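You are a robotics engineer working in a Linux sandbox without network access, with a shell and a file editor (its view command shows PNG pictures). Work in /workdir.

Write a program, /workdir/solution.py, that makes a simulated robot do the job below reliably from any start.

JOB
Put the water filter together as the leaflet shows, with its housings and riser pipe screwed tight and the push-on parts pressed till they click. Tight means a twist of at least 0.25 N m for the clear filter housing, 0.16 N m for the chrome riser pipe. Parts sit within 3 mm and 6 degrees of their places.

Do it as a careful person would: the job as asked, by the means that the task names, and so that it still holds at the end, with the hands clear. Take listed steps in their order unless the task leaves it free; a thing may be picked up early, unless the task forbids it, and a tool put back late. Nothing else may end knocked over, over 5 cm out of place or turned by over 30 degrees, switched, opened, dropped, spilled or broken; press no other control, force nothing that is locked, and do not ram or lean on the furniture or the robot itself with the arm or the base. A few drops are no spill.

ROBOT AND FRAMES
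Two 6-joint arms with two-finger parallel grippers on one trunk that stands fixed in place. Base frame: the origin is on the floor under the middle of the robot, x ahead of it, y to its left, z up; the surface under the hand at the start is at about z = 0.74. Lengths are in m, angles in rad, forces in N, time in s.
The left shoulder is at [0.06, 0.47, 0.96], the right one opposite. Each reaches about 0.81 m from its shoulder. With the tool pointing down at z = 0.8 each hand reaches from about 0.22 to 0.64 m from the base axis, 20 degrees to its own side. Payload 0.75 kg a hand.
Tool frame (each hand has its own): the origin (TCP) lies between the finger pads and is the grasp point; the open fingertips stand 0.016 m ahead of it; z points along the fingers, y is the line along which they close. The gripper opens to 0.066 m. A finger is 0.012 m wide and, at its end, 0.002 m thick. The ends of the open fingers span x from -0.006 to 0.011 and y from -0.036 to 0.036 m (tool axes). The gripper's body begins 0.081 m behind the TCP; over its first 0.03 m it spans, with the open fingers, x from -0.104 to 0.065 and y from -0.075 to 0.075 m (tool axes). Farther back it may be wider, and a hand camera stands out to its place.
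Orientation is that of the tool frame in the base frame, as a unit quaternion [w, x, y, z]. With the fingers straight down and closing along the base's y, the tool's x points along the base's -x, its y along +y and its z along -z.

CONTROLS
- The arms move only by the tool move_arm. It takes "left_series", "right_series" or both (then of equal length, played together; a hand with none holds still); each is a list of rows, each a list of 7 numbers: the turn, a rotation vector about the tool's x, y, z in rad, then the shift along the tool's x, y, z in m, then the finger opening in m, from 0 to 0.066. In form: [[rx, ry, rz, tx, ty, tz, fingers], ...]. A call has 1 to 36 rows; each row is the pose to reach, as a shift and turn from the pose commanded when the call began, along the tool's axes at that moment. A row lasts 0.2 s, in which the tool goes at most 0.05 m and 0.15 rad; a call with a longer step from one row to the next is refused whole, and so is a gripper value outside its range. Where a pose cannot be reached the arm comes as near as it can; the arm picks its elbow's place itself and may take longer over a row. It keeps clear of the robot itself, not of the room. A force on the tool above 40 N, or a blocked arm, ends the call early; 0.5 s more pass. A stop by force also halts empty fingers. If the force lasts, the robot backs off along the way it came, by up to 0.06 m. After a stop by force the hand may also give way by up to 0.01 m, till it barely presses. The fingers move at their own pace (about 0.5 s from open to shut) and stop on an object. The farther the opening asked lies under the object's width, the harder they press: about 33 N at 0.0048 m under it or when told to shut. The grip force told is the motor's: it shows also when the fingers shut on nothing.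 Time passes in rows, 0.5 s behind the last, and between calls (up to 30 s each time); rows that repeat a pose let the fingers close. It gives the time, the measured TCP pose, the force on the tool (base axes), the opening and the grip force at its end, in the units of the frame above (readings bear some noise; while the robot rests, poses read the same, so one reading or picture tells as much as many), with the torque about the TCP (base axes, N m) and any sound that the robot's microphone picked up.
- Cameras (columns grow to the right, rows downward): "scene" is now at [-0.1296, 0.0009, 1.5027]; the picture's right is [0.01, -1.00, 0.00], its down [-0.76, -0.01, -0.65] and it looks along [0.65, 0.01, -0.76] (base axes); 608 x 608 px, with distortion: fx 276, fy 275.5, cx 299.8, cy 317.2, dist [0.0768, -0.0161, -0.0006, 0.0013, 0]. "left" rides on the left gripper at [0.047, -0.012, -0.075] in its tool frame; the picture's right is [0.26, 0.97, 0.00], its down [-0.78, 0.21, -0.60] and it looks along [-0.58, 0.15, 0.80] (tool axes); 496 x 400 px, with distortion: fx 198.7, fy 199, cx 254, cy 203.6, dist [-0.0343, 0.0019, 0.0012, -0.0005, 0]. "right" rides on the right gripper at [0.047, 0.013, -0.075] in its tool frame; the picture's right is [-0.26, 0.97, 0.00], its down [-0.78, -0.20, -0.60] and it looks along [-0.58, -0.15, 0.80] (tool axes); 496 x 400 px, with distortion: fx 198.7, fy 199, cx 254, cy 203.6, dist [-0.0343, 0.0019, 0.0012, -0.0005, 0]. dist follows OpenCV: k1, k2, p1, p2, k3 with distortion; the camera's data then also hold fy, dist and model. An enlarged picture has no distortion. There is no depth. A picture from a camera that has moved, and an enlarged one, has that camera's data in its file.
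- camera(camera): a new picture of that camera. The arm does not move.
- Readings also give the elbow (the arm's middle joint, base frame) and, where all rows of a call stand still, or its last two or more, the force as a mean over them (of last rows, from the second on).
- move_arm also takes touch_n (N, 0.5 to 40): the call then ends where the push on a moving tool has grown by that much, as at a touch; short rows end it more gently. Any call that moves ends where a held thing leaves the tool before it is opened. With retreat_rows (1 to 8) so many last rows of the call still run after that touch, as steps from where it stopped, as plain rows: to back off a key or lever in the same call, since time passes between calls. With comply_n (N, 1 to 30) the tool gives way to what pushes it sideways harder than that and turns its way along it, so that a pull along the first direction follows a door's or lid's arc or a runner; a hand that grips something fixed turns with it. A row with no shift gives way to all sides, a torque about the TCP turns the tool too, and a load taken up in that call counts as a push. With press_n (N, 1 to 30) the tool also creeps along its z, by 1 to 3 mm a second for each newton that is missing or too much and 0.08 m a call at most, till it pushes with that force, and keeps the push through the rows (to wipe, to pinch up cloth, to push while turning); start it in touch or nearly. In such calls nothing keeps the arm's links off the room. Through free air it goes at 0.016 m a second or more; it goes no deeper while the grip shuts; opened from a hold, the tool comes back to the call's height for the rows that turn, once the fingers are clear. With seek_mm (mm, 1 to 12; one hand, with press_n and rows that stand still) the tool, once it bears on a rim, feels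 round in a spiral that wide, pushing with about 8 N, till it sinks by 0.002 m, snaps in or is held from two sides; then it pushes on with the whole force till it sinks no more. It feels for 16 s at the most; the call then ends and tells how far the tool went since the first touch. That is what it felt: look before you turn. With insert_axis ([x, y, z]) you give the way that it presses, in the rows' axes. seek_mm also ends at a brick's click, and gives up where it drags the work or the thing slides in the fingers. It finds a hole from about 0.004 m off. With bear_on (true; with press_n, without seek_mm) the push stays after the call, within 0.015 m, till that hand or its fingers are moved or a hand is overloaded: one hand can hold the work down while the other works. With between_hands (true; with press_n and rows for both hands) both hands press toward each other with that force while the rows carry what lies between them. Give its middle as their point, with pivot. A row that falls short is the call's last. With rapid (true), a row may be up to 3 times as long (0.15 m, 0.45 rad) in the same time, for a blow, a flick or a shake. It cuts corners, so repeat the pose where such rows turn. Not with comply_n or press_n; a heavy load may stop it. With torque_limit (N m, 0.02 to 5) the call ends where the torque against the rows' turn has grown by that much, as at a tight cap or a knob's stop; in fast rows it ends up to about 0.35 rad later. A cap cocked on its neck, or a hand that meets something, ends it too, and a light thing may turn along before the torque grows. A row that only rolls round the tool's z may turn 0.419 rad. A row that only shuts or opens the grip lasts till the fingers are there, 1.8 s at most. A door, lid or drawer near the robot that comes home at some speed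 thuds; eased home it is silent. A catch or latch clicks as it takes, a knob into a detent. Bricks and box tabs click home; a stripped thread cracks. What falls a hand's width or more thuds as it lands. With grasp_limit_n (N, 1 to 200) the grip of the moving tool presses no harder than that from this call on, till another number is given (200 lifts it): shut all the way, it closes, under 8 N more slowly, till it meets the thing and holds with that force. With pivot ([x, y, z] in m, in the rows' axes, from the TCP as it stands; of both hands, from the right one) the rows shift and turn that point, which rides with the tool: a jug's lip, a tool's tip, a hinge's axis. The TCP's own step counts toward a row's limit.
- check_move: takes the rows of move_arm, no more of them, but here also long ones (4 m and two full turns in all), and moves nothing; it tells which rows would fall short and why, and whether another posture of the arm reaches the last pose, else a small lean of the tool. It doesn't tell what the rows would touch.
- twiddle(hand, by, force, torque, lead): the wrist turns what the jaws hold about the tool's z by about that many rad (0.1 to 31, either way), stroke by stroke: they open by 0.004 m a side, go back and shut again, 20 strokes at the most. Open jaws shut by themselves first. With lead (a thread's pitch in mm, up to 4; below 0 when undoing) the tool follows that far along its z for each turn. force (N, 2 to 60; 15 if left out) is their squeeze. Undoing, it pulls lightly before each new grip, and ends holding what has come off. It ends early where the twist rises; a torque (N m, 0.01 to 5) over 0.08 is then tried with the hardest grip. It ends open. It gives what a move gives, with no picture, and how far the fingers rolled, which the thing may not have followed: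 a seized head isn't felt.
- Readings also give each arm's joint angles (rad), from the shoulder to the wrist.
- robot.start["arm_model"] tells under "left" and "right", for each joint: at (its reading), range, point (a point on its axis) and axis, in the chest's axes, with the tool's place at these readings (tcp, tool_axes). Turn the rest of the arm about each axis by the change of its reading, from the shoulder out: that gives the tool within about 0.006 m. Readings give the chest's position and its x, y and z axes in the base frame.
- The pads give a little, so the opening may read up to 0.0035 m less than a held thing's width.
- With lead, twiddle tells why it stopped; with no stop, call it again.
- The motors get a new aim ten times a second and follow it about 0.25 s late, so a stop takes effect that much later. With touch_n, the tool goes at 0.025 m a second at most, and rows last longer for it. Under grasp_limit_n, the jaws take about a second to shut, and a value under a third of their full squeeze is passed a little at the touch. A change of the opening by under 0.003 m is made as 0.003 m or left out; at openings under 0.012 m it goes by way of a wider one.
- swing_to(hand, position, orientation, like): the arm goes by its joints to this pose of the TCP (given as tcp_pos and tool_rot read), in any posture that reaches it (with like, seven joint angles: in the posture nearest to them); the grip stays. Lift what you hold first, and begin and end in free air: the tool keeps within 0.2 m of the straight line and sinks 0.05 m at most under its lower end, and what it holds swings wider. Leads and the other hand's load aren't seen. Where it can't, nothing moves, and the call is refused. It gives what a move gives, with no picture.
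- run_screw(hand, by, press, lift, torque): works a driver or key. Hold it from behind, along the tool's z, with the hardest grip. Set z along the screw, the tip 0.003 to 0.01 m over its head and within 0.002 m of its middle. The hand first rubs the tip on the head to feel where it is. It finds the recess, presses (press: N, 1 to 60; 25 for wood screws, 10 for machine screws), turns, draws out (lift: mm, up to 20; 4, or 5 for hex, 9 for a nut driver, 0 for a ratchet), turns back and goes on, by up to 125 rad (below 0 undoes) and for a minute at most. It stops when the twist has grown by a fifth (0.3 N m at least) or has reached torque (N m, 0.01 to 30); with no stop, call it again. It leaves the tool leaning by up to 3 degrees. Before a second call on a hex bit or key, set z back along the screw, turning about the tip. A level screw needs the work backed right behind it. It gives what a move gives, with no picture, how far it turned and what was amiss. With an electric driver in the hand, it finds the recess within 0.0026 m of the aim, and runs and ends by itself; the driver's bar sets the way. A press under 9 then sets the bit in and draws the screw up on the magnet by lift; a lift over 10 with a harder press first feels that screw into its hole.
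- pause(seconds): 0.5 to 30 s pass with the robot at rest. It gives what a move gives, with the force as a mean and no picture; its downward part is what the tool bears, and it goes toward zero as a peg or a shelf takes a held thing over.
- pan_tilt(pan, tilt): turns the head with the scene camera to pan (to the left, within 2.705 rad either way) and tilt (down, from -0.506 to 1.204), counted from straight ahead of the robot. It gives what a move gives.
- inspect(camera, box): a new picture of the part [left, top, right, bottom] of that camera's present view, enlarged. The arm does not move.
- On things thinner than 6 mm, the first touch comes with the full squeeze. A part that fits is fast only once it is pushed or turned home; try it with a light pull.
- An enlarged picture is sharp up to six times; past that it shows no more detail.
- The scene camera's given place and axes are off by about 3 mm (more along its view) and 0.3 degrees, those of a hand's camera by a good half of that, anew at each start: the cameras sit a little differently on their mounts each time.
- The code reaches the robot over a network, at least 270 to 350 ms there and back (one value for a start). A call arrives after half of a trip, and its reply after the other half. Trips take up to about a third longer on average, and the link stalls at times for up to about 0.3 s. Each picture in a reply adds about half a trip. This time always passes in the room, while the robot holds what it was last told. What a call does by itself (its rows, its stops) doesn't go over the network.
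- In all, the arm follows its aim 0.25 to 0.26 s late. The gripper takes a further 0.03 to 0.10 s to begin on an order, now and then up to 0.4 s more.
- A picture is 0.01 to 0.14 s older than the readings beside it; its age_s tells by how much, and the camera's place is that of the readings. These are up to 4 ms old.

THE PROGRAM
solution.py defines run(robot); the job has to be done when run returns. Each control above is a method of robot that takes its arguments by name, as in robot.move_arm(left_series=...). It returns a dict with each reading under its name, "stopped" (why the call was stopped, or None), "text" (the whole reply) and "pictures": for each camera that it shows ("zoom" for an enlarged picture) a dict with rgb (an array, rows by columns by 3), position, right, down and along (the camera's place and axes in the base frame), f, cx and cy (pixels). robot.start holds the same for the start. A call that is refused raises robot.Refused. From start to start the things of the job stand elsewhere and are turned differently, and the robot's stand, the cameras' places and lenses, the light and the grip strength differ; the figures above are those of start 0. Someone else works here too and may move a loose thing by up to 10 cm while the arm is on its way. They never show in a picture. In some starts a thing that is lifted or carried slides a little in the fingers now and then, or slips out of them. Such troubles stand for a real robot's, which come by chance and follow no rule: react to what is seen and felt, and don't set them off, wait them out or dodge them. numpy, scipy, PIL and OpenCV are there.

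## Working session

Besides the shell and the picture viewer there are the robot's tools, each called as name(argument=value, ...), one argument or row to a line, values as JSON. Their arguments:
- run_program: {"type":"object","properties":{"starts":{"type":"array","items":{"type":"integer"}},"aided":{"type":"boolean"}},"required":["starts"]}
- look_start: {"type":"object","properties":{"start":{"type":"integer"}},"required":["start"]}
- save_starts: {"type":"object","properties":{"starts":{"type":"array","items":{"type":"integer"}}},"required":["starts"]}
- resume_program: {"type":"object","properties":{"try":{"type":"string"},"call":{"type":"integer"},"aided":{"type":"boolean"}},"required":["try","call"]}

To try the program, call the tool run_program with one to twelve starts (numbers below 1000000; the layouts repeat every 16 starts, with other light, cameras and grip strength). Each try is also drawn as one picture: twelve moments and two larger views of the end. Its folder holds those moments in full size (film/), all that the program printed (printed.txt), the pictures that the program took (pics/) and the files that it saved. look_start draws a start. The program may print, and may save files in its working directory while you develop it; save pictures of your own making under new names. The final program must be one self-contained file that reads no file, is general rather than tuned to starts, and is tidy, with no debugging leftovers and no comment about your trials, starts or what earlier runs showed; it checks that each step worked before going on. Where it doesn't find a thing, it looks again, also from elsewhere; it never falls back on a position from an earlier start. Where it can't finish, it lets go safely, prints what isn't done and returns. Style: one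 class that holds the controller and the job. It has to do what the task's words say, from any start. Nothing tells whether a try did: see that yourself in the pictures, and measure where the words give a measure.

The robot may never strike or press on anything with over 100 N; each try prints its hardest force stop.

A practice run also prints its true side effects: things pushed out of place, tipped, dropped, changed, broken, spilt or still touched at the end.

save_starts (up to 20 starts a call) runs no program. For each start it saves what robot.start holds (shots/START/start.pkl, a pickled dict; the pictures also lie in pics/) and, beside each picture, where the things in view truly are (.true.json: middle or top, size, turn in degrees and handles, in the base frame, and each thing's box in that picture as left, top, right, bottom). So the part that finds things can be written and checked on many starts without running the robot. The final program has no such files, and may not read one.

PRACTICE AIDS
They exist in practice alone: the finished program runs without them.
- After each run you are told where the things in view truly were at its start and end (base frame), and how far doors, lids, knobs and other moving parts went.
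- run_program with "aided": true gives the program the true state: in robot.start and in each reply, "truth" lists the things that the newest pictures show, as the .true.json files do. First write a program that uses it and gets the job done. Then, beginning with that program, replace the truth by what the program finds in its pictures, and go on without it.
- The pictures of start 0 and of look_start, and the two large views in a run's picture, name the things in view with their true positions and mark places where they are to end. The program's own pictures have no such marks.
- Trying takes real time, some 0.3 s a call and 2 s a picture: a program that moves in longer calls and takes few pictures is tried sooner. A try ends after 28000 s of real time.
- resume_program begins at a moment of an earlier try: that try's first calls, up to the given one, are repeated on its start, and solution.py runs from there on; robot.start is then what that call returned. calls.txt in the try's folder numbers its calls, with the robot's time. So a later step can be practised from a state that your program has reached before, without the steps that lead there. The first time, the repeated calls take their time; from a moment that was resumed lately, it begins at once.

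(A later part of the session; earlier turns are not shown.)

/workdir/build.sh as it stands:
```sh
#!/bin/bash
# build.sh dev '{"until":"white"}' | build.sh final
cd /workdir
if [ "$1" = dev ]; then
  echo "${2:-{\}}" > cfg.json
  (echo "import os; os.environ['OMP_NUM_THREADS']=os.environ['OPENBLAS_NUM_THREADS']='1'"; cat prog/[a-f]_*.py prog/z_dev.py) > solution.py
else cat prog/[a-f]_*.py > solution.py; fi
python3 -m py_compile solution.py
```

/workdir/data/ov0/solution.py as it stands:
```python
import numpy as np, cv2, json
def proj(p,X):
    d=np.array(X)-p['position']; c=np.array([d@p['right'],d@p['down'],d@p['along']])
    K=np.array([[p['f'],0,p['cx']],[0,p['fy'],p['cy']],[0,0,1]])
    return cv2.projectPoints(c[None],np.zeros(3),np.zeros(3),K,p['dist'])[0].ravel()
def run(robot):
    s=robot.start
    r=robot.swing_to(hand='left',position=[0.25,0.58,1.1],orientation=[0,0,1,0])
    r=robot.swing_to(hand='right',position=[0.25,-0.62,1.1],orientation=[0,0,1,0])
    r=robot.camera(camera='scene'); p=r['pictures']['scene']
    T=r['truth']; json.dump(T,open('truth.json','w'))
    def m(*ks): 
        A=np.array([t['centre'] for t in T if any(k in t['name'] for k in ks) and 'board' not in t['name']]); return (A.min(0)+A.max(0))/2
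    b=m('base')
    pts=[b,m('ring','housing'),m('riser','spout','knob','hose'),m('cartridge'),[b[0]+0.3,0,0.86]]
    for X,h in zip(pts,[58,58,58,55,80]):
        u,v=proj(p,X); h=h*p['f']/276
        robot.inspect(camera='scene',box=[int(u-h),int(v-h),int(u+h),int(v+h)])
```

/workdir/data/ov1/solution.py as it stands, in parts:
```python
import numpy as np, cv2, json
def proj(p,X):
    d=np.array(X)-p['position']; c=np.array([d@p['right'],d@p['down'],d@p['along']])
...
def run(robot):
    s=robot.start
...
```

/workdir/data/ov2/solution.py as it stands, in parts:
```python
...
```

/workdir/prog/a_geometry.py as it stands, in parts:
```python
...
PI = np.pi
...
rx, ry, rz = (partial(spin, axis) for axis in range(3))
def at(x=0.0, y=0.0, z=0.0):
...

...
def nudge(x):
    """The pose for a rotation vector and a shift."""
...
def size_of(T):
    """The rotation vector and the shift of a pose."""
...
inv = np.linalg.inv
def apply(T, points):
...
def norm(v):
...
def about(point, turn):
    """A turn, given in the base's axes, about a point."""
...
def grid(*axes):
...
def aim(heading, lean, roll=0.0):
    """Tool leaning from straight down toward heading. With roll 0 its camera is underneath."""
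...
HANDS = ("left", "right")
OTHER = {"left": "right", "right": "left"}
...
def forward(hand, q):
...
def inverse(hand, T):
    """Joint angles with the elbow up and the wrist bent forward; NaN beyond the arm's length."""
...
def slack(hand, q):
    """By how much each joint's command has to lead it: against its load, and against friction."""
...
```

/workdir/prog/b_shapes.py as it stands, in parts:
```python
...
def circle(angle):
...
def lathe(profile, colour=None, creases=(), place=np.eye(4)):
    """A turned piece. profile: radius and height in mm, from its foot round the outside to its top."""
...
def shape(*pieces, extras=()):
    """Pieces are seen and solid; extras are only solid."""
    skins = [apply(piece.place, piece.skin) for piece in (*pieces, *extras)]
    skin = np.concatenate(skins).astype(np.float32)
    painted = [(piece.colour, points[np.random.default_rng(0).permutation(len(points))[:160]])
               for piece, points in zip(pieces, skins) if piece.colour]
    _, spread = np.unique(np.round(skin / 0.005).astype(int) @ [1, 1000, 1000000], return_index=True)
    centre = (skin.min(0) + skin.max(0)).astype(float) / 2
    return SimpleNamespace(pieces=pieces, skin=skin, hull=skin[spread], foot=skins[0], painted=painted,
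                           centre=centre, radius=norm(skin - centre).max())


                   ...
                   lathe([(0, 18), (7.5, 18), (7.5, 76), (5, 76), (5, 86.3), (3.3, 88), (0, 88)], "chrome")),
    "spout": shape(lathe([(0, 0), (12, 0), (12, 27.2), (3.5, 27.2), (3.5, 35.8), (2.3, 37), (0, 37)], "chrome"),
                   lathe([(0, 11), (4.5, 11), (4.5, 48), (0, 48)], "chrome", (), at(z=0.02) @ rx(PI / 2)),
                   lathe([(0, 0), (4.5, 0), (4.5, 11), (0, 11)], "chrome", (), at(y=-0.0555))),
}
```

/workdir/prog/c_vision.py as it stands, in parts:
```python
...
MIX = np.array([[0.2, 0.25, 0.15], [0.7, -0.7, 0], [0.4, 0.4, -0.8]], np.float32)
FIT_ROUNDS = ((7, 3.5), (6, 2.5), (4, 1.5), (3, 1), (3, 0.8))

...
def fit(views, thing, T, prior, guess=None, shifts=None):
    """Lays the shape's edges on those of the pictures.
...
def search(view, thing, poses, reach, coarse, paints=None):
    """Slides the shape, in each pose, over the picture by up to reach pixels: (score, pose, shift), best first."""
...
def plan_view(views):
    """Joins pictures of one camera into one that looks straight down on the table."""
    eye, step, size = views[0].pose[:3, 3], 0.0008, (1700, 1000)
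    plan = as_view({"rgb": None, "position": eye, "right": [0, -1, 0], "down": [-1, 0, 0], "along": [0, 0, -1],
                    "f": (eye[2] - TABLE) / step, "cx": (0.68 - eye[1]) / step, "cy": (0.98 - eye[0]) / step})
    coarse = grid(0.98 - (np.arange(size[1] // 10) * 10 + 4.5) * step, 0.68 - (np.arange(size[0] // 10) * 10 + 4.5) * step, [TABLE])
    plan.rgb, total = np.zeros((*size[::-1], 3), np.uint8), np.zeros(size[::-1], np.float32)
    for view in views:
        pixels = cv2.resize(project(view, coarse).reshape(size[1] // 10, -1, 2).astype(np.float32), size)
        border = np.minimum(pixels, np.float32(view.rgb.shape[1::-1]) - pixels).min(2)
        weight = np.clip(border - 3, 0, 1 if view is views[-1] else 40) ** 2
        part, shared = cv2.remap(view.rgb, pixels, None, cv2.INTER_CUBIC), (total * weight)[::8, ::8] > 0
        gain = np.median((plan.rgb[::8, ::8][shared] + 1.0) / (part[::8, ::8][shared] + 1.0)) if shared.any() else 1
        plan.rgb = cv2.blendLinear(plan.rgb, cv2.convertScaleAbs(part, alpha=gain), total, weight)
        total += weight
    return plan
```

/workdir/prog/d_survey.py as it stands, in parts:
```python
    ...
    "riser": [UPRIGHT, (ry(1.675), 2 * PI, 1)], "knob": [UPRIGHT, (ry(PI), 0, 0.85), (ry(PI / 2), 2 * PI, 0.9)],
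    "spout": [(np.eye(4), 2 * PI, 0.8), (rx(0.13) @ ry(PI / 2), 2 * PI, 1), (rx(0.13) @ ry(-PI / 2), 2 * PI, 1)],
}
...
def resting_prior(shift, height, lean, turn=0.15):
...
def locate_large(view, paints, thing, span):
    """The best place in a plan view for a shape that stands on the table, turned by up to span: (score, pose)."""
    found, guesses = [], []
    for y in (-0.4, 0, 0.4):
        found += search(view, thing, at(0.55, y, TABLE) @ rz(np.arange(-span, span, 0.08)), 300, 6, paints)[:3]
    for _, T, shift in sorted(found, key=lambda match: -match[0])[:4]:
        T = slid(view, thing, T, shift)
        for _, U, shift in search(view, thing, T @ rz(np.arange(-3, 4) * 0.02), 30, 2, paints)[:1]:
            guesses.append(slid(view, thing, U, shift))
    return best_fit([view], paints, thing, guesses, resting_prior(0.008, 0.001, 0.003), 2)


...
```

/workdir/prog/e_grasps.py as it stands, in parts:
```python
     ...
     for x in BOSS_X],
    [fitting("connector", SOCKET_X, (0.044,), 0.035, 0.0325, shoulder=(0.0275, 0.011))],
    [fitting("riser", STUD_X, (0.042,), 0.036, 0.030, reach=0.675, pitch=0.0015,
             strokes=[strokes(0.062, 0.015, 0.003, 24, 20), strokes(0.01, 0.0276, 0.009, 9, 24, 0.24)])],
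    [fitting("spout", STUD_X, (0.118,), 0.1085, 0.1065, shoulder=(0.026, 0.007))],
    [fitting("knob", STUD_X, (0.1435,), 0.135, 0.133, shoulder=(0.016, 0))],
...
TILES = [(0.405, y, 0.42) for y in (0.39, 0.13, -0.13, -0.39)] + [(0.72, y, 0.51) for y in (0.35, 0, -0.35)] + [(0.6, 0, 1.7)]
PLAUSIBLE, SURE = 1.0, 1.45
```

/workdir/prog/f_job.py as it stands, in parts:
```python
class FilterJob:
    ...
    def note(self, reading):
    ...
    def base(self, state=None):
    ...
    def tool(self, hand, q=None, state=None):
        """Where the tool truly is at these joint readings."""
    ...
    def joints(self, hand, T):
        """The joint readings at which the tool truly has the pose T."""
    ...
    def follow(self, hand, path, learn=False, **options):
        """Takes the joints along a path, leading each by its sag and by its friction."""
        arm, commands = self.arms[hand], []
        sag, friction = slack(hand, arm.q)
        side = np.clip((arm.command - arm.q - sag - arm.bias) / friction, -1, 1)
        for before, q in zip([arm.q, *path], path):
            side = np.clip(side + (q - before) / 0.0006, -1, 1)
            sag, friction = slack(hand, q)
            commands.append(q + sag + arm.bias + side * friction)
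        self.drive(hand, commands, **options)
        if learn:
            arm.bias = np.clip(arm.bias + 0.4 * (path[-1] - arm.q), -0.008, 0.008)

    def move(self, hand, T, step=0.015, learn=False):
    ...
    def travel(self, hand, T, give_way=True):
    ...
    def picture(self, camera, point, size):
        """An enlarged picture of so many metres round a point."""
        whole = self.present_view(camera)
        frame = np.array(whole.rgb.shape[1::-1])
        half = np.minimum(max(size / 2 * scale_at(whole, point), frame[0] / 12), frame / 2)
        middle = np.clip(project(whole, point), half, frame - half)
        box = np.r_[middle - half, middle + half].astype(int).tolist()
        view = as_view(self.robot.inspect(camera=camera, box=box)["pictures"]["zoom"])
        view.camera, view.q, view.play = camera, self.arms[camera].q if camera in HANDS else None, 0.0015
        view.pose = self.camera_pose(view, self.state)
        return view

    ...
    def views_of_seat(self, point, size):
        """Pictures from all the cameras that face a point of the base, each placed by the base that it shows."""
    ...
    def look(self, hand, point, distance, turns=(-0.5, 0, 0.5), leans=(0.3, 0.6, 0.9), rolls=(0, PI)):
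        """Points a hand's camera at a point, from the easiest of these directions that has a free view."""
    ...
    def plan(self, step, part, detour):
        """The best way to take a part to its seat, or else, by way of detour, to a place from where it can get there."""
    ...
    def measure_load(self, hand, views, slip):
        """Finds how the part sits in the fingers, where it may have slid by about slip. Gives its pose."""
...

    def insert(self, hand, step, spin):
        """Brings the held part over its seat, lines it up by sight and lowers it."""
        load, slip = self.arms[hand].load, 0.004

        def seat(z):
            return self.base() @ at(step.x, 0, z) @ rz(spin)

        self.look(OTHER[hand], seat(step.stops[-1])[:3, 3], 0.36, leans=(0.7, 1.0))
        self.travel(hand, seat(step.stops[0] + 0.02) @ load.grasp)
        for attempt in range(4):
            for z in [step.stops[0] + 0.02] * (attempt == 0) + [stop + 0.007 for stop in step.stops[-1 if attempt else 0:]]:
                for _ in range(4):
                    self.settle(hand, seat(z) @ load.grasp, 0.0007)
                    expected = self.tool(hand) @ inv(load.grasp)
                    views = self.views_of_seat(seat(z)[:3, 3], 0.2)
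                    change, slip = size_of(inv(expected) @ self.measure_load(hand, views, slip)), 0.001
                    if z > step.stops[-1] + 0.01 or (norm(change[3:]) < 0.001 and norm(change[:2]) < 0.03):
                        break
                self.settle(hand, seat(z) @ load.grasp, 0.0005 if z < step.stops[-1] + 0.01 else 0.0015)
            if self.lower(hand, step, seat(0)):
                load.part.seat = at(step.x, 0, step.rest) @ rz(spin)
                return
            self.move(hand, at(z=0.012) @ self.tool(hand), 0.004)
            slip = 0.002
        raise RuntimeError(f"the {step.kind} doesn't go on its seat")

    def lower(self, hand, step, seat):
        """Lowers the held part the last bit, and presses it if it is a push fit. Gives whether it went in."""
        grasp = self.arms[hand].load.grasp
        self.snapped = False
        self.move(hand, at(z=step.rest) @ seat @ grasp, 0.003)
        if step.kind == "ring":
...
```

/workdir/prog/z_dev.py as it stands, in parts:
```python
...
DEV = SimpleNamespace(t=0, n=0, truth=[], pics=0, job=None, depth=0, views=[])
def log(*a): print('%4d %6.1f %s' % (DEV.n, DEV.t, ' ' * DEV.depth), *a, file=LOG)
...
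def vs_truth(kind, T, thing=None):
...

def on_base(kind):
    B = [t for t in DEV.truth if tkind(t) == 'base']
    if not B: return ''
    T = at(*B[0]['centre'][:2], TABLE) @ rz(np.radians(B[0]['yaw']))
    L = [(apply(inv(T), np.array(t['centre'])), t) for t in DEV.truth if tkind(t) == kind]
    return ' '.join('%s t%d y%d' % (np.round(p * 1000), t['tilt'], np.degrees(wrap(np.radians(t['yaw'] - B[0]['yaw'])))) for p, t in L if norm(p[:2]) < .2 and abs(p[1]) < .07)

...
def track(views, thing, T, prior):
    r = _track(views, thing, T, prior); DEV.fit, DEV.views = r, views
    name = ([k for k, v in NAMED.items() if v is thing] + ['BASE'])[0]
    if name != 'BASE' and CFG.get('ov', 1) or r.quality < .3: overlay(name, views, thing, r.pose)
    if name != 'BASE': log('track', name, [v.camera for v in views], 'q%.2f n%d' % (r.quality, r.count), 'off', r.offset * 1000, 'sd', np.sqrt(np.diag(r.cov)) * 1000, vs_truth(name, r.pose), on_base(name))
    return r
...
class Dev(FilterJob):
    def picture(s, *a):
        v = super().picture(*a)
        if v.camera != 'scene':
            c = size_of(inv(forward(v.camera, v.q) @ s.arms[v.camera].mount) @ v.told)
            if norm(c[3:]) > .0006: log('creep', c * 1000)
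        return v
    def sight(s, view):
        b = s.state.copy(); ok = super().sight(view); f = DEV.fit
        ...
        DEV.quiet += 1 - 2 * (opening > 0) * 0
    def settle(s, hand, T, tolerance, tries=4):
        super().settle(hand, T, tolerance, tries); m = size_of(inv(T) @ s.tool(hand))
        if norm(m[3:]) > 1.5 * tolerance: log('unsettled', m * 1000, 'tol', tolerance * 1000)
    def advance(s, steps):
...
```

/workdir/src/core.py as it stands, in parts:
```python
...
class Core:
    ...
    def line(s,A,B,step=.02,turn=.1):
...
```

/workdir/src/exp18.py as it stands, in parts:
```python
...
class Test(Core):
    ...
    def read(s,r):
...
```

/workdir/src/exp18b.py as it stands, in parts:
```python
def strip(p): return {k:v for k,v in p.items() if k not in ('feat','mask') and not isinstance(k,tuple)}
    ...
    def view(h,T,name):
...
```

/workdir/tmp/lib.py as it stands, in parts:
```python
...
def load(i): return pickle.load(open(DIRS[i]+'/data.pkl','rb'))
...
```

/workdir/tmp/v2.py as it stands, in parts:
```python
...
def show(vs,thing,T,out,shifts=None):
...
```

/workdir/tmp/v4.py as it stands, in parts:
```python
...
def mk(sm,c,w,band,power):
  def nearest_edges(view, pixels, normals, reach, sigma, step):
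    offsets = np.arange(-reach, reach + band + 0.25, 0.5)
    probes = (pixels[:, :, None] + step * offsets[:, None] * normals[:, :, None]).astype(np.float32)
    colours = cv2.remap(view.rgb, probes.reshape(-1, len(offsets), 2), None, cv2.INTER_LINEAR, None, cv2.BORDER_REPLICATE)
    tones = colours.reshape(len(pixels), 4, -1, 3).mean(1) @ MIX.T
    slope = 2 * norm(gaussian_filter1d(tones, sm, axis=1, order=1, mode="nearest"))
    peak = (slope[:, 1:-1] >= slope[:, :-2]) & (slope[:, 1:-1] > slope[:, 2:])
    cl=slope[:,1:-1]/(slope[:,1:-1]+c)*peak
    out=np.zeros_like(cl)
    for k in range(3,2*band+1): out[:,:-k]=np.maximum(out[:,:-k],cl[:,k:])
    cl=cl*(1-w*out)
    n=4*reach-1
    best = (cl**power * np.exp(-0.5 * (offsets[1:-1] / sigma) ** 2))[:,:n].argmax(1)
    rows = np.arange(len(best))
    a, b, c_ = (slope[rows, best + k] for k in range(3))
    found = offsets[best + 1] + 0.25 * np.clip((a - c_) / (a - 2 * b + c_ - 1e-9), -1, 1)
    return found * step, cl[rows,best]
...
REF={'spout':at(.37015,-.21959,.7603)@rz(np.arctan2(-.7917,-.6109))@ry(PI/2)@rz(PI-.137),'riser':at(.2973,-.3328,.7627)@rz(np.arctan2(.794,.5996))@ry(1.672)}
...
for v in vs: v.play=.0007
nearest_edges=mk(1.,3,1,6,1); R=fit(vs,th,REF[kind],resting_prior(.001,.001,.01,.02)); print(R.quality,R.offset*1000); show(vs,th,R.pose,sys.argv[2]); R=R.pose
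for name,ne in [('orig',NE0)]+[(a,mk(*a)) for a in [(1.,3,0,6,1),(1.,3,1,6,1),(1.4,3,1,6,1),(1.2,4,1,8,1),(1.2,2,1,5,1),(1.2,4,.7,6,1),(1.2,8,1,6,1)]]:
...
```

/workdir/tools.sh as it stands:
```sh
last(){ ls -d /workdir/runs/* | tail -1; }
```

View /workdir/tmp/a.png

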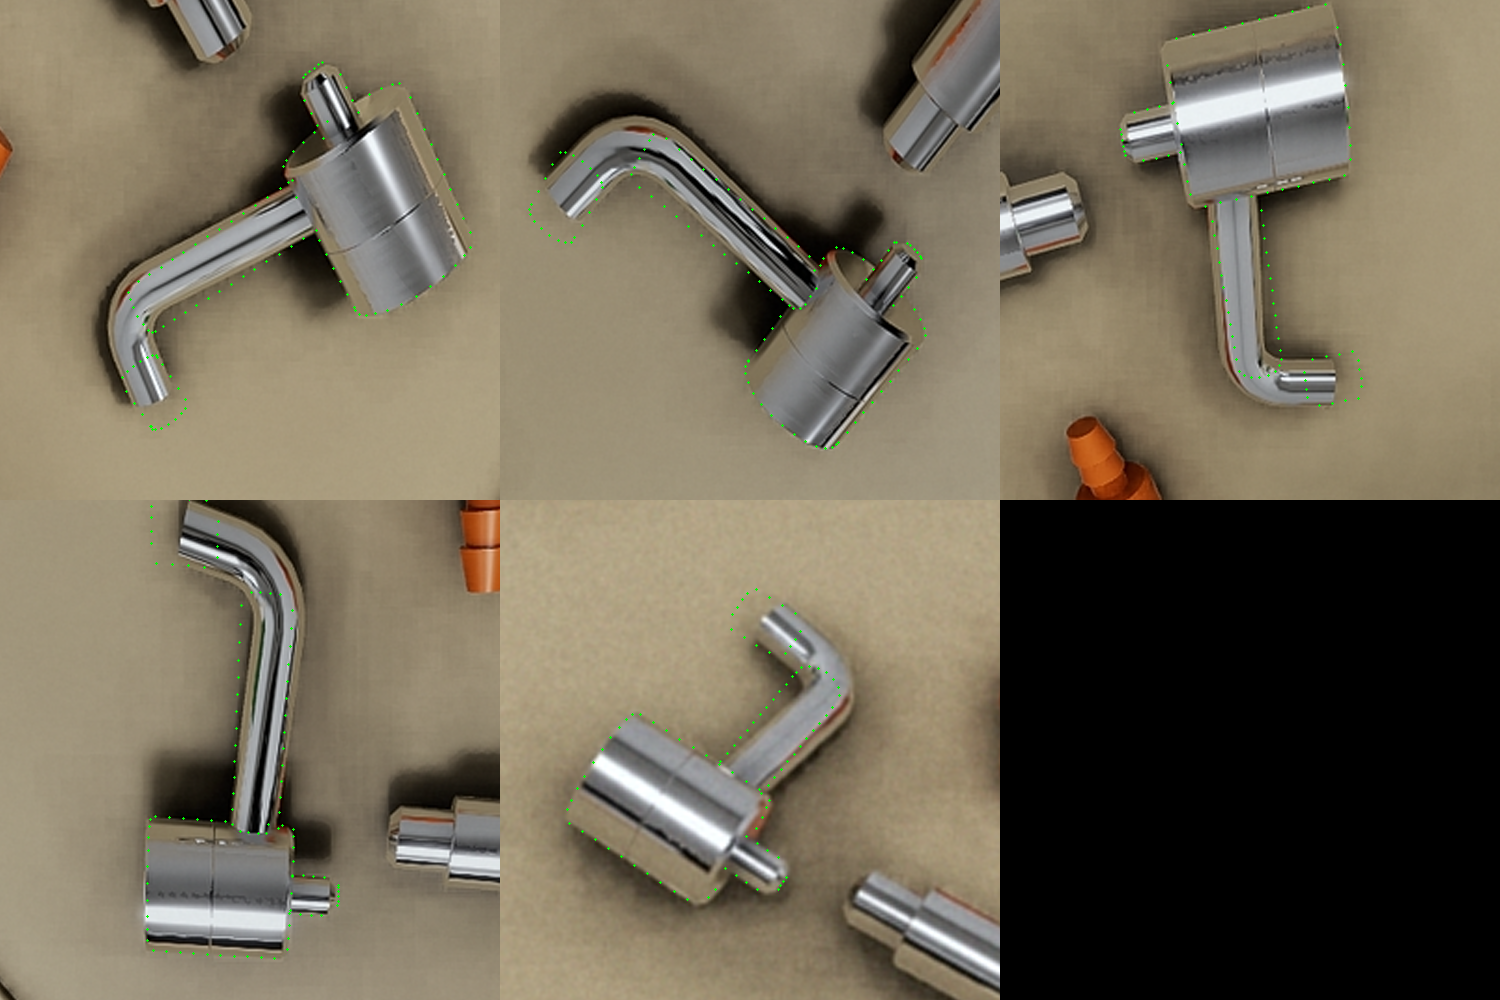

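```bash
cd /workdir && cat > tmp/v5.py <<'E'
src=open('/workdir/tmp/v4.py').read().split("nearest_edges=mk(1.,3")[0]; exec(src)
nearest_edges=mk(1.1,3,.9,6,1)
def spout(p):
    a,c,e,f,g,h,i,d=p
    return shape(lathe([(0,0),(12,0),(12,a),(3.5,a),(3.5,c-1.2),(2.3,c),(0,c)],'chrome'),lathe([(0,11),(d,11),(d,e),(0,e)],'chrome',(),at(z=f/1000)@rx(PI/2)),
        lathe([(0,0),(d,0),(d,g),(0,g)],'chrome',(),at(y=-h/1000,z=i/1000)))
T=REF[kind]; pr=resting_prior(.001,.001,.03,.05); rng=np.random.default_rng(0); B=[]
for f,i in ((20,1.5),(21,3),(22,4),(20,0.5)):
  p=np.array([27,37,48,f,9,55.5,i,4.5]); th=spout(p)
  r=max([fit(vs,th,T,pr,about(T[:3,3]+.013*T[:3,2],nudge(rng.normal(size=6)*[.02,.02,.04,.0003,.0003,.0003]))@T) for _ in range(12)],key=lambda r:r.quality)
  for step in (.5,.5,.25):
    for k in range(len(p)):
        for sg in (1,-1):
            q=p.copy(); q[k]+=sg*step; r2=fit(vs,spout(q),T,pr,r.pose)
            if r2.quality>r.quality: r,p=r2,q; break
  print(round(r.quality,3),p,r.offset*1000,flush=True); B.append((r.quality,p,r.pose))
_,p,T=max(B,key=lambda b:b[0]); show(vs,spout(p),T,sys.argv[2]); print(repr(T))
E
python tmp/v5.py spout tmp/a.png
```

```text
0.331 [27.5  36.5  47.   20.5   9.   55.    1.25  4.5 ] [-1.12 -4.69 -1.43 -0.13 -0.18  0.13]
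0.324 [27.5  36.5  48.25 20.5   8.5  55.75  2.5   4.5 ] [ 3.6   1.52 -2.38 -0.11 -0.24  0.05]
0.334 [27.5  36.5  48.   22.    9.   55.    4.75  4.5 ] [ 5.78 14.19 -7.15 -0.31 -0.36 -0.18]
0.327 [27.5 36.5 47.5 20.5 10.  55.   1.   4.5] [ 0.48 -1.83 -2.14 -0.15 -0.18  0.06]
array([[ 0.12, -0.78, -0.62,  0.37],
       [-0.09,  0.61, -0.79, -0.22],
       [ 0.99,  0.15,  0.  ,  0.76],
       [ 0.  ,  0.  ,  0.  ,  1.  ]])
```

View /workdir/tmp/a.png

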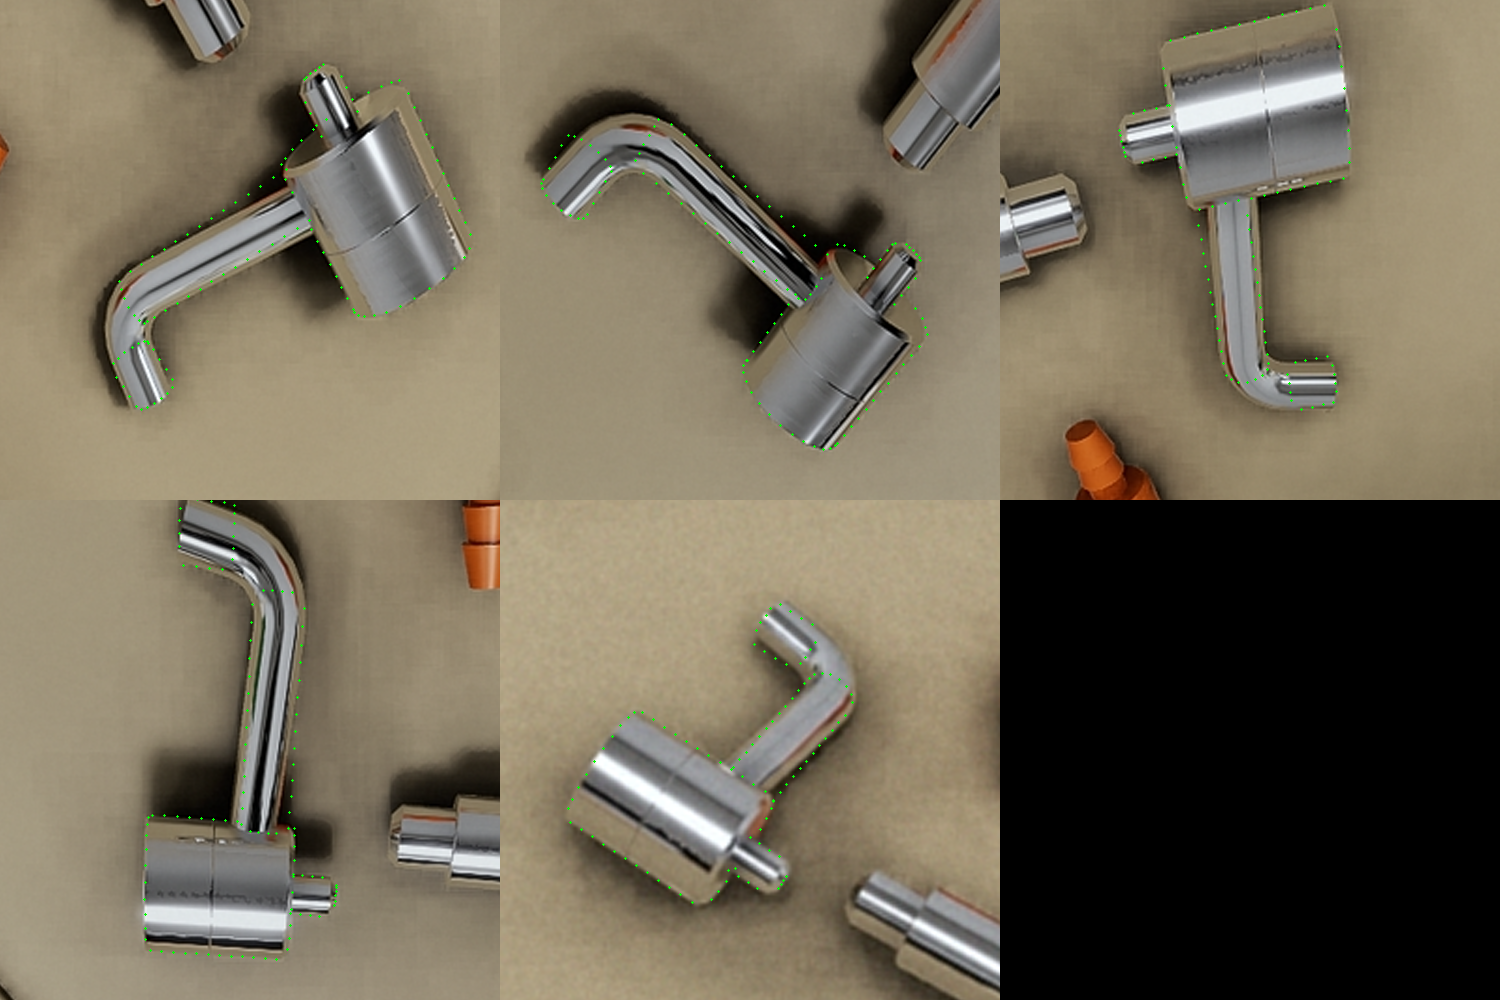

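```bash
cd /workdir && sed -i 's/a,c,e,f,g,h,i,d=p/a,c,e,f,g,h,i,d,t=p/; s/at(z=f\/1000)@rx(PI\/2))/at(z=f\/1000)@rx(PI\/2-t\/50))/; s/for f,i in .*/for f,i in ((19.5,4.5),(20,5),(19,4)):/; s/55.5,i,4.5\]/55.2,i,4.5,3]/' tmp/v5.py && python tmp/v5.py spout tmp/a.png
```

```text
0.368 [27.5  36.5  48.   19.5   9.5  55.2   4.75  4.5   3.  ] [12.67 17.98 -4.39 -0.23 -0.25 -0.41]
0.368 [27.5  36.5  48.   19.5   9.75 55.2   4.5   4.5   3.  ] [10.95 17.23 -6.42 -0.25 -0.29 -0.4 ]
0.357 [27.5  36.5  48.   19.    9.5  55.2   4.    4.5   3.25] [  2.91  24.41 -12.97  -0.45  -0.45  -0.34]
array([[ 0.12, -0.78, -0.62,  0.37],
       [-0.1 ,  0.61, -0.79, -0.22],
       [ 0.99,  0.16,  0.  ,  0.76],
       [ 0.  ,  0.  ,  0.  ,  1.  ]])
```

```bash
cd /workdir && cat > tmp/e2.py <<'E'
def experiment(s):
    hand='right'; arm=s.arms[hand]; rng=np.random.default_rng(0); rec=[]
    T0=at(.42,0,.93)@aim(.9,.5); s.travel(hand,T0)
    def drive(c,n=1):
        q0=arm.q.copy(); t=DEV.t; s.drive(hand,[c]*n); rec.append((tag,q0,c,arm.q.copy(),DEV.t-t,*slack(hand,q0)))
    tag='hold'; c=arm.q+slack(hand,arm.q)[0]
    for k in range(6):
        T=s.tool(hand); drive(c); log('hold',(s.tool(hand)-T)[:3,3]*1000,(arm.q-rec[-1][1])*1000)
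    for name,e0,a,cap in (('p1',.0012,0,.9),('p2',.002,.7,1),('p3',.0008,.5,.8)):
        for rep in range(5):
            T=at(*rng.normal(size=3)*.012)@T0; s.move(hand,T); goal=s.joints(hand,T); L=[(s.tool(hand)-T)[:3,3]*1000]; tag=name
            for k in range(5):
                sag,fr=slack(hand,arm.q); e=goal-arm.q
                drive(arm.q+sag+a*e+fr*cap*np.clip(e/e0,-1,1)); L.append((s.tool(hand)-T)[:3,3]*1000)
            tag='relax'; drive(arm.q+sag); L.append((s.tool(hand)-T)[:3,3]*1000)
            s.note(s.robot.pause(seconds=2)); L.append((s.tool(hand)-T)[:3,3]*1000)
            log(name,*['%.1f'%norm(l) for l in L],L[-1])
    pickle.dump(rec,open('rec.pkl','wb'))
E
./build.sh dev '{"resume":"/workdir/runs/030_start6/st/0069.pkl","exp":"/workdir/tmp/e2.py"}'
```

```text
(no output)
```

resume_program(
  try="030_start6",
  call=66,
)

```text
start 6: the program ran to its end; ended at 292 s after 128 calls; force stops 0; side effects: none; picture: runs/033_start6/film.png
truly, at the start (base frame, m): white filter base middle [0.372, 0.029, 0.764], turned -112.0 degrees; red seal ring middle [0.299, 0.423, 0.757], turned 88.0 degrees; white sediment cartridge middle [0.485, -0.203, 0.788], turned 96.0 degrees; red seal ring middle [0.297, 0.345, 0.757], turned 88.0 degrees; black carbon cartridge middle [0.583, -0.177, 0.78], turned 4.0 degrees; red seal ring middle [0.294, 0.267, 0.757], turned 88.0 degrees; green mineral cartridge middle [0.508, -0.128, 0.78], turned -63.0 degrees; clear filter housing middle [0.429, 0.419, 0.793], turned 88.0 degrees; clear filter housing middle [0.427, 0.341, 0.793], turned 88.0 degrees; clear filter housing middle [0.424, 0.263, 0.793], turned 88.0 degrees; chrome riser pipe middle [0.328, -0.297, 0.759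], turned 53.0 degrees; chrome swivel spout middle [0.383, -0.248, 0.757], turned -38.0 degrees; blue tap knob middle [0.375, -0.395, 0.756], turned 9.0 degrees; orange hose connector middle [0.399, -0.307, 0.757], turned 154.0 degrees; beige cartridge board middle [0.359, -0.293, 0.751], turned -89.0 degrees; green housing board middle [0.367, 0.343, 0.747], turned -92.0 degrees
truly, at the end (base frame, m): white filter base middle [0.372, 0.029, 0.764], turned -112.0 degrees; red seal ring middle [0.299, 0.423, 0.757], turned 88.0 degrees; white sediment cartridge middle [0.485, -0.203, 0.788], turned 96.0 degrees; red seal ring middle [0.297, 0.345, 0.757], turned 88.0 degrees; black carbon cartridge middle [0.583, -0.177, 0.78], turned 4.0 degrees; red seal ring middle [0.294, 0.267, 0.757], turned 88.0 degrees; green mineral cartridge middle [0.508, -0.128, 0.78], turned -63.0 degrees; clear filter housing middle [0.429, 0.419, 0.793], turned 88.0 degrees; clear filter housing middle [0.427, 0.341, 0.793], turned 88.0 degrees; clear filter housing middle [0.424, 0.263, 0.793], turned 88.0 degrees; chrome riser pipe middle [0.328, -0.297, 0.759], turned 53.0 degrees; chrome swivel spout middle [0.383, -0.248, 0.757], turned -38.0 degrees; blue tap knob middle [0.375, -0.395, 0.756], turned 9.0 degrees; orange hose connector middle [0.399, -0.307, 0.757], turned 154.0 degrees; green housing board middle [0.367, 0.343, 0.747], turned -92.0 degrees; water filter leaflet middle [0.728, 0.128, 0.873], turned -77.0 degrees
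```

```bash
cd /workdir && . tools.sh; cat $(last)/log.txt; python - <<'E'
import pickle,glob,numpy as np
import matplotlib; matplotlib.use('Agg'); import matplotlib.pyplot as plt
rec=pickle.load(open(sorted(glob.glob('runs/*'))[-1]+'/rec.pkl','rb'))
f,ax=plt.subplots(2,3,figsize=(13,7))
for j,a in enumerate(ax.flat):
    x=[(r[2]-r[1]-r[5])[j]*1000 for r in rec]; y=[(r[3]-r[1])[j]*1000 for r in rec]; a.plot(x,y,'.'); a.grid(); a.set_title('j%d fr %.1f'%(j,rec[0][6][j]*1000))
f.savefig('tmp/a.png',dpi=80)
E
```

```text
  72  133.0  hold [1.  0.3 0.5] [-0.3  1.7 -3.9 -3.1  0.2  3. ]
  73  134.1  hold [0.  0.  0.1] [ 0.  -0.1 -0.  -0.   0.   0. ]
  74  135.1  hold [0.  0.  0.1] [ 0.  -0.1 -0.  -0.   0.   0. ]
  75  136.1  hold [0.  0.  0.1] [ 0.  -0.1 -0.  -0.   0.   0. ]
  76  137.1  hold [0.  0.  0.1] [ 0.  -0.1 -0.  -0.   0.   0. ]
  77  138.2  hold [0.  0.  0.1] [ 0.  -0.1 -0.  -0.   0.   0. ]
  85  148.5  p1 0.4 1.8 1.5 1.0 0.8 0.8 1.1 1.1 [1.  0.2 0.3]
  93  158.7  p1 1.0 1.0 1.1 1.2 2.0 2.1 2.0 2.2 [1.3 0.9 1.5]
 101  168.9  p1 1.1 1.6 1.8 1.2 1.3 1.4 1.9 2.1 [0.7 1.  1.7]
 109  179.2  p1 1.5 1.1 1.5 0.6 0.5 0.3 0.2 0.7 [ 0.4 -0.   0.6]
 117  189.4  p1 0.5 0.5 1.1 0.8 0.6 1.1 1.2 1.8 [0.6 0.5 1.7]
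 125  199.7  p2 1.1 1.1 1.1 1.3 0.5 0.4 0.5 1.0 [0.5 0.2 0.9]
 133  209.9  p2 1.0 1.1 1.1 1.2 1.1 1.1 1.1 1.5 [ 0.9 -0.1  1.2]
 141  220.2  p2 1.7 1.5 1.0 1.1 1.1 1.1 1.3 1.6 [0.7 0.3 1.4]
 149  230.4  p2 1.3 0.6 1.4 1.3 1.1 0.9 0.9 1.3 [0.5 0.5 1.1]
 157  240.6  p2 1.5 1.3 1.3 1.2 1.3 1.6 2.1 2.2 [0.7 1.4 1.6]
 165  250.8  p3 0.6 1.7 2.0 1.9 1.7 1.6 2.3 2.4 [0.6 1.1 2. ]
 173  261.0  p3 1.0 0.8 0.9 1.1 1.5 1.2 1.6 1.6 [0.8 0.7 1.2]
 181  271.2  p3 0.9 1.6 1.0 0.2 1.9 1.1 1.5 1.7 [1.1 1.  0.9]
 189  281.4  p3 1.6 1.3 0.8 1.1 1.1 1.6 1.4 1.3 [ 1.  -0.7 -0.4]
 197  291.7  p3 1.1 0.9 1.0 1.2 1.4 3.8 4.6 4.5 [1.9 1.4 3.8]
 197  291.7  END cpu 1 mem 104 undone ['ring', 'ring', 'ring', 'white', 'black', 'green', 'housing', 'housing', 'housing', 'connector', 'riser', 'spout', 'knob']Traceback (most recent call last):
  File "<stdin>", line 2, in <module>
ModuleNotFoundError: No module named 'matplotlib'
```

```bash
cd /workdir && cat > tmp/plot.py <<'E'
import cv2,numpy as np
def panel(series,title='',W=420,H=320,line=False):
    im=np.full((H,W,3),255,np.uint8); X=np.concatenate([s[0] for s in series]); Y=np.concatenate([s[1] for s in series])
    x0,x1,y0,y1=X.min(),X.max()+1e-9,Y.min(),Y.max()+1e-9
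    f=lambda x,y:(int(35+(x-x0)/(x1-x0)*(W-45)),int(H-22-(y-y0)/(y1-y0)*(H-42)))
    def ticks(a,b):
        st=10**np.floor(np.log10((b-a)/2.5)); st*=[k for k in (1,2,5,10) if (b-a)/st/k<9][0]; return np.arange(np.ceil(a/st),b/st+1e-9)*st
    for t in ticks(x0,x1): cv2.line(im,f(t,y0),f(t,y1),(215,)*3 if t else (120,)*3); cv2.putText(im,'%g'%t,(f(t,y0)[0]-8,H-8),0,.35,0)
    for t in ticks(y0,y1): cv2.line(im,f(x0,t),f(x1,t),(215,)*3 if t else (120,)*3); cv2.putText(im,'%g'%t,(1,f(x0,t)[1]+3),0,.35,0)
    for s,c in zip(series,[(255,0,0),(0,0,255),(0,150,0),(0,150,255),(200,0,200),(0,0,0)]*5):
        P=[f(x,y) for x,y in zip(*s)]
        for p in P: cv2.circle(im,p,2,c,-1)
        if line: cv2.polylines(im,[np.int32(P)],False,c)
    cv2.putText(im,title,(40,13),0,.45,0); return im
def save(ps,out,n=3):
    ps+=[0*ps[0]+255]*(-len(ps)%n); cv2.imwrite(out,np.vstack([np.hstack(ps[i:i+n]) for i in range(0,len(ps),n)]))
E
python - <<'E'
import pickle,glob,numpy as np,sys; sys.path.insert(0,'tmp'); from plot import *
rec=pickle.load(open('runs/033_start6/rec.pkl','rb'))
save([panel([(np.array([(r[2]-r[1]-r[5])[j]*1000 for r in rec]),np.array([(r[3]-r[1])[j]*1000 for r in rec]))],'j%d fr %.1f'%(j,rec[0][6][j]*1000)) for j in range(6)],'tmp/a.png')
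E
```

```text
(no output)
```

View /workdir/tmp/a.png

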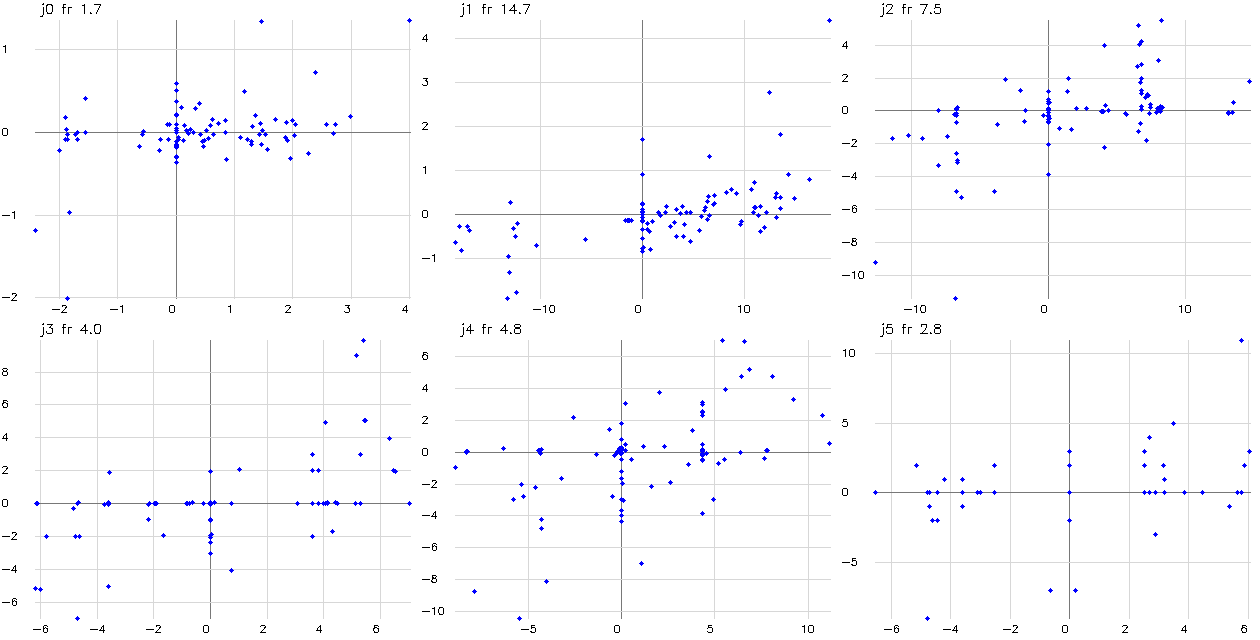

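```bash
cd /workdir && cat > tmp/ed.py <<'E'
def rep(f,a,b,n=1):
    p='/workdir/prog/'+[x for x in __import__('os').listdir('/workdir/prog') if x.startswith(f)][0]; s=open(p).read()
    assert s.count(a)>=1 and (n==0 or s.count(a)==n),(f,s.count(a),a); open(p,'w').write(s.replace(a,b))
def method(name,new,f='f'):
    import re
    p='/workdir/prog/'+[x for x in __import__('os').listdir('/workdir/prog') if x.startswith(f)][0]; s=open(p).read()
    ind='    ' if f=='f' else ''
    m=re.search(r'^%sdef %s\(.*?(?=^\n+%s\S|\Z)'%(ind,name,' {0,4}' if ind else ''),s,re.S|re.M); assert m,name
    open(p,'w').write(s[:m.start()]+(new.strip('\n')+'\n' if new else '')+s[m.end()+(0 if new else 1):])
E
python - <<'E'
import sys; sys.path.insert(0,'tmp'); from ed import *
rep('b','''(12, 27.2), (3.5, 27.2), (3.5, 35.8), (2.3, 37), (0, 37)]''','''(12, 27.5), (3.5, 27.5), (3.5, 35.5), (2.3, 36.7), (0, 36.7)]''')
rep('b','''at(z=0.02) @ rx(PI / 2))''','''at(z=0.0195) @ rx(PI / 2 - 0.06))''')
rep('b','''lathe([(0, 0), (4.5, 0), (4.5, 11), (0, 11)], "chrome", (), at(y=-0.0555))''','''lathe([(0, 4.7), (4.5, 4.7), (4.5, 14.3), (0, 14.3)], "chrome", (), at(y=-0.0552))''')
rep('b','''centre=centre, radius=norm(skin - centre).max())''','''centre=centre, radius=norm(skin - centre).max(), shiny=pieces[0].colour == "chrome")''')
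method('nearest_edges','''
def nearest_edges(view, pixels, normals, reach, sigma, step, shiny):
    """For each run of points, how far off the likeliest edge lies, and how clear it is (0 to 1).

    The outline of a shiny thing is fainter than what it mirrors, so there the outermost edge counts.
    """
    offsets = np.arange(-reach, reach + 6 * shiny + 0.25, 0.5)
    probes = (pixels[:, :, None] + step * offsets[:, None] * normals[:, :, None]).astype(np.float32)
    colours = cv2.remap(view.rgb, probes.reshape(-1, len(offsets), 2), None, cv2.INTER_LINEAR, None, cv2.BORDER_REPLICATE)
    tones = colours.reshape(len(pixels), 4, -1, 3).mean(1) @ MIX.T
    slope = 2 * norm(gaussian_filter1d(tones, 1.1 if shiny else 1.4, axis=1, order=1, mode="nearest"))
    peaks = slope[:, 1:-1] * ((slope[:, 1:-1] >= slope[:, :-2]) & (slope[:, 1:-1] > slope[:, 2:]))
    clear, appeal, count = peaks / (peaks + (3 if shiny else 8)), np.sqrt(peaks), 4 * reach - 1
    if shiny:
        appeal = clear = 1.25 * clear[:, :count] * (1 - 0.9 * np.max([clear[:, k:k + count] for k in range(3, 13)], 0))
    best = (appeal * np.exp(-0.5 * (offsets[1:count + 1] / sigma) ** 2)).argmax(1)
    rows = np.arange(len(best))
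    a, b, c = (slope[rows, best + k] for k in range(3))
    return step * (offsets[best + 1] + 0.25 * np.clip((a - c) / (a - 2 * b + c - 1e-9), -1, 1)), clear[rows, best]
''','c')
rep('c','normals, reach, sigma, step)\n            else','normals, reach, sigma, step, thing.shiny)\n            else')
rep('c','''        total += weight
''','''        total += weight
    plan.rgb[total == 0] = UNSEEN
''')
rep('c','FIT_ROUNDS = ','UNSEEN = (255, 0, 255)\nFIT_ROUNDS = ')
rep('d','rx(0.13) @ ry(PI / 2), 2 * PI, 1), (rx(0.13)','rx(0.15) @ ry(PI / 2), 2 * PI, 1), (rx(0.15)')
rep('d','''        guesses = []
        for _, T, shift in search(view, thing, poses, 1.3 * thing.radius * scale, coarse, paints)[:3]:
''','''        guesses, matches = [], search(view, thing, poses, 1.3 * thing.radius * scale, coarse, paints)
        opposite = [match for match in matches if match[1][:3, 2] @ matches[0][1][:3, 2] < -0.8]
        for _, T, shift in matches[:3] + opposite[:2]:
''')
rep('e','PLAUSIBLE, SURE = 1.0, 1.45','PLAUSIBLE, SURE = 1.2, 1.6')
rep('e','shoulder=(0.026, 0.007)','shoulder=(0.0275, 0.007)')
rep('e','shoulder=(0.0275, 0.011)','shoulder=(0.028, 0.01)')
rep('f','''        view.camera, view.q, view.play = camera, self.arms[camera].q if camera in HANDS else None, 0.0015
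''','''        view.camera, view.play = camera, 0.0015
        if camera in HANDS:
            view.q = self.arms[camera].q = inverse(camera, view.told @ inv(self.arms[camera].mount))
''')
rep('f','arm.bias + 0.4 * (path','arm.bias + 0.3 * (path')
method('settle','''
    def settle(self, hand, T, tolerance, tries=4, tip=np.zeros(3)):
        """Moves in free air until the readings agree with the pose, at this point of the tool's frame."""
        for _ in range(tries):
            miss = apply(self.tool(hand), tip) - apply(T, tip)
            if norm(miss * [1, 1, 0.5]) < tolerance and norm(size_of(inv(T) @ self.tool(hand))[:3]) < 20 * tolerance:
                break
            self.move(hand, T, learn=True)
''')
method('insert','''
    def insert(self, hand, step, spin):
        """Brings the held part over its seat, lines it up by sight and lowers it."""
        load, slip = self.arms[hand].load, 0.004

        def seat(z):
            return self.base() @ at(step.x, 0, z) @ rz(spin)

        def hover(z, tolerance, tries):
            self.settle(hand, seat(z) @ load.grasp, tolerance, tries, inv(load.grasp)[:3, 3])

        self.look(OTHER[hand], seat(step.stops[-1])[:3, 3], 0.36, leans=(0.7, 1.0))
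        self.travel(hand, seat(step.stops[0] + 0.018) @ load.grasp)
        heights = [step.stops[0] + 0.018] + [stop + 0.007 for stop in step.stops]
        for _ in range(5):
            for z in heights + heights[-1:] * 2:
                hover(z, 0.002, 2)
                views, before = self.views_of_seat(seat(z)[:3, 3], 0.2), load.grasp
                self.measure_load(hand, views, slip)
                change, slip = size_of(before @ inv(load.grasp)), 0.001
                if z == heights[-1] and norm(change[3:]) < 0.001 and norm(change[:2]) < 0.03:
                    break
                hover(z, 0.002, 2)
            hover(step.stops[-1] + 0.003, 0.0009, 5)
            if self.lower(hand, step, seat(0)):
                load.part.seat = at(step.x, 0, step.rest) @ rz(spin)
                return
            self.move(hand, at(z=0.008) @ self.tool(hand), 0.004)
            heights, slip = heights[-1:], 0.002
        raise RuntimeError(f"the {step.kind} doesn't go on its seat")
''')
rep('z','''    def settle(s, hand, T, tolerance, tries=4):
        super().settle(hand, T, tolerance, tries); m = size_of(inv(T) @ s.tool(hand))
        if norm(m[3:]) > 1.5 * tolerance: log('unsettled', m * 1000, 'tol', tolerance * 1000)''','''    def settle(s, hand, T, tolerance, *a):
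        super().settle(hand, T, tolerance, *a); m = (s.tool(hand) - T)[:3, 3]
        if norm(m) > 2 * tolerance: log('unsettled', m * 1000, 'tol', tolerance * 1000)''')
rep('z','''    def picture(s, *a):
        v = super().picture(*a)
        if v.camera != 'scene':
            c = size_of(inv(forward(v.camera, v.q) @ s.arms[v.camera].mount) @ v.told)
            if norm(c[3:]) > .0006: log('creep', c * 1000)
        return v
''','')
rep('z',"'off', r.offset * 1000, 'sd', np.sqrt(np.diag(r.cov)) * 1000, vs_truth(name, r.pose), on_base(name))","'off', np.int32(r.offset[:3] * 1000), r.offset[3:] * 1000, vs_truth(name, r.pose), on_base(name, r.pose))")
rep('z',"def on_base(kind):","def on_base(kind, P):")
rep('z',"if norm(p[:2]) < .2 and abs(p[1]) < .07)","if norm(p[:2]) < .2 and abs(p[1]) < .07 and norm(t['centre'] - P[:3, 3]) < .06)")
rep('z',"[v.camera for v in views]","''.join(v.camera[0] for v in views)",0)
E
./build.sh dev '{"tmax":2600}'
```

```text
(no output)
```

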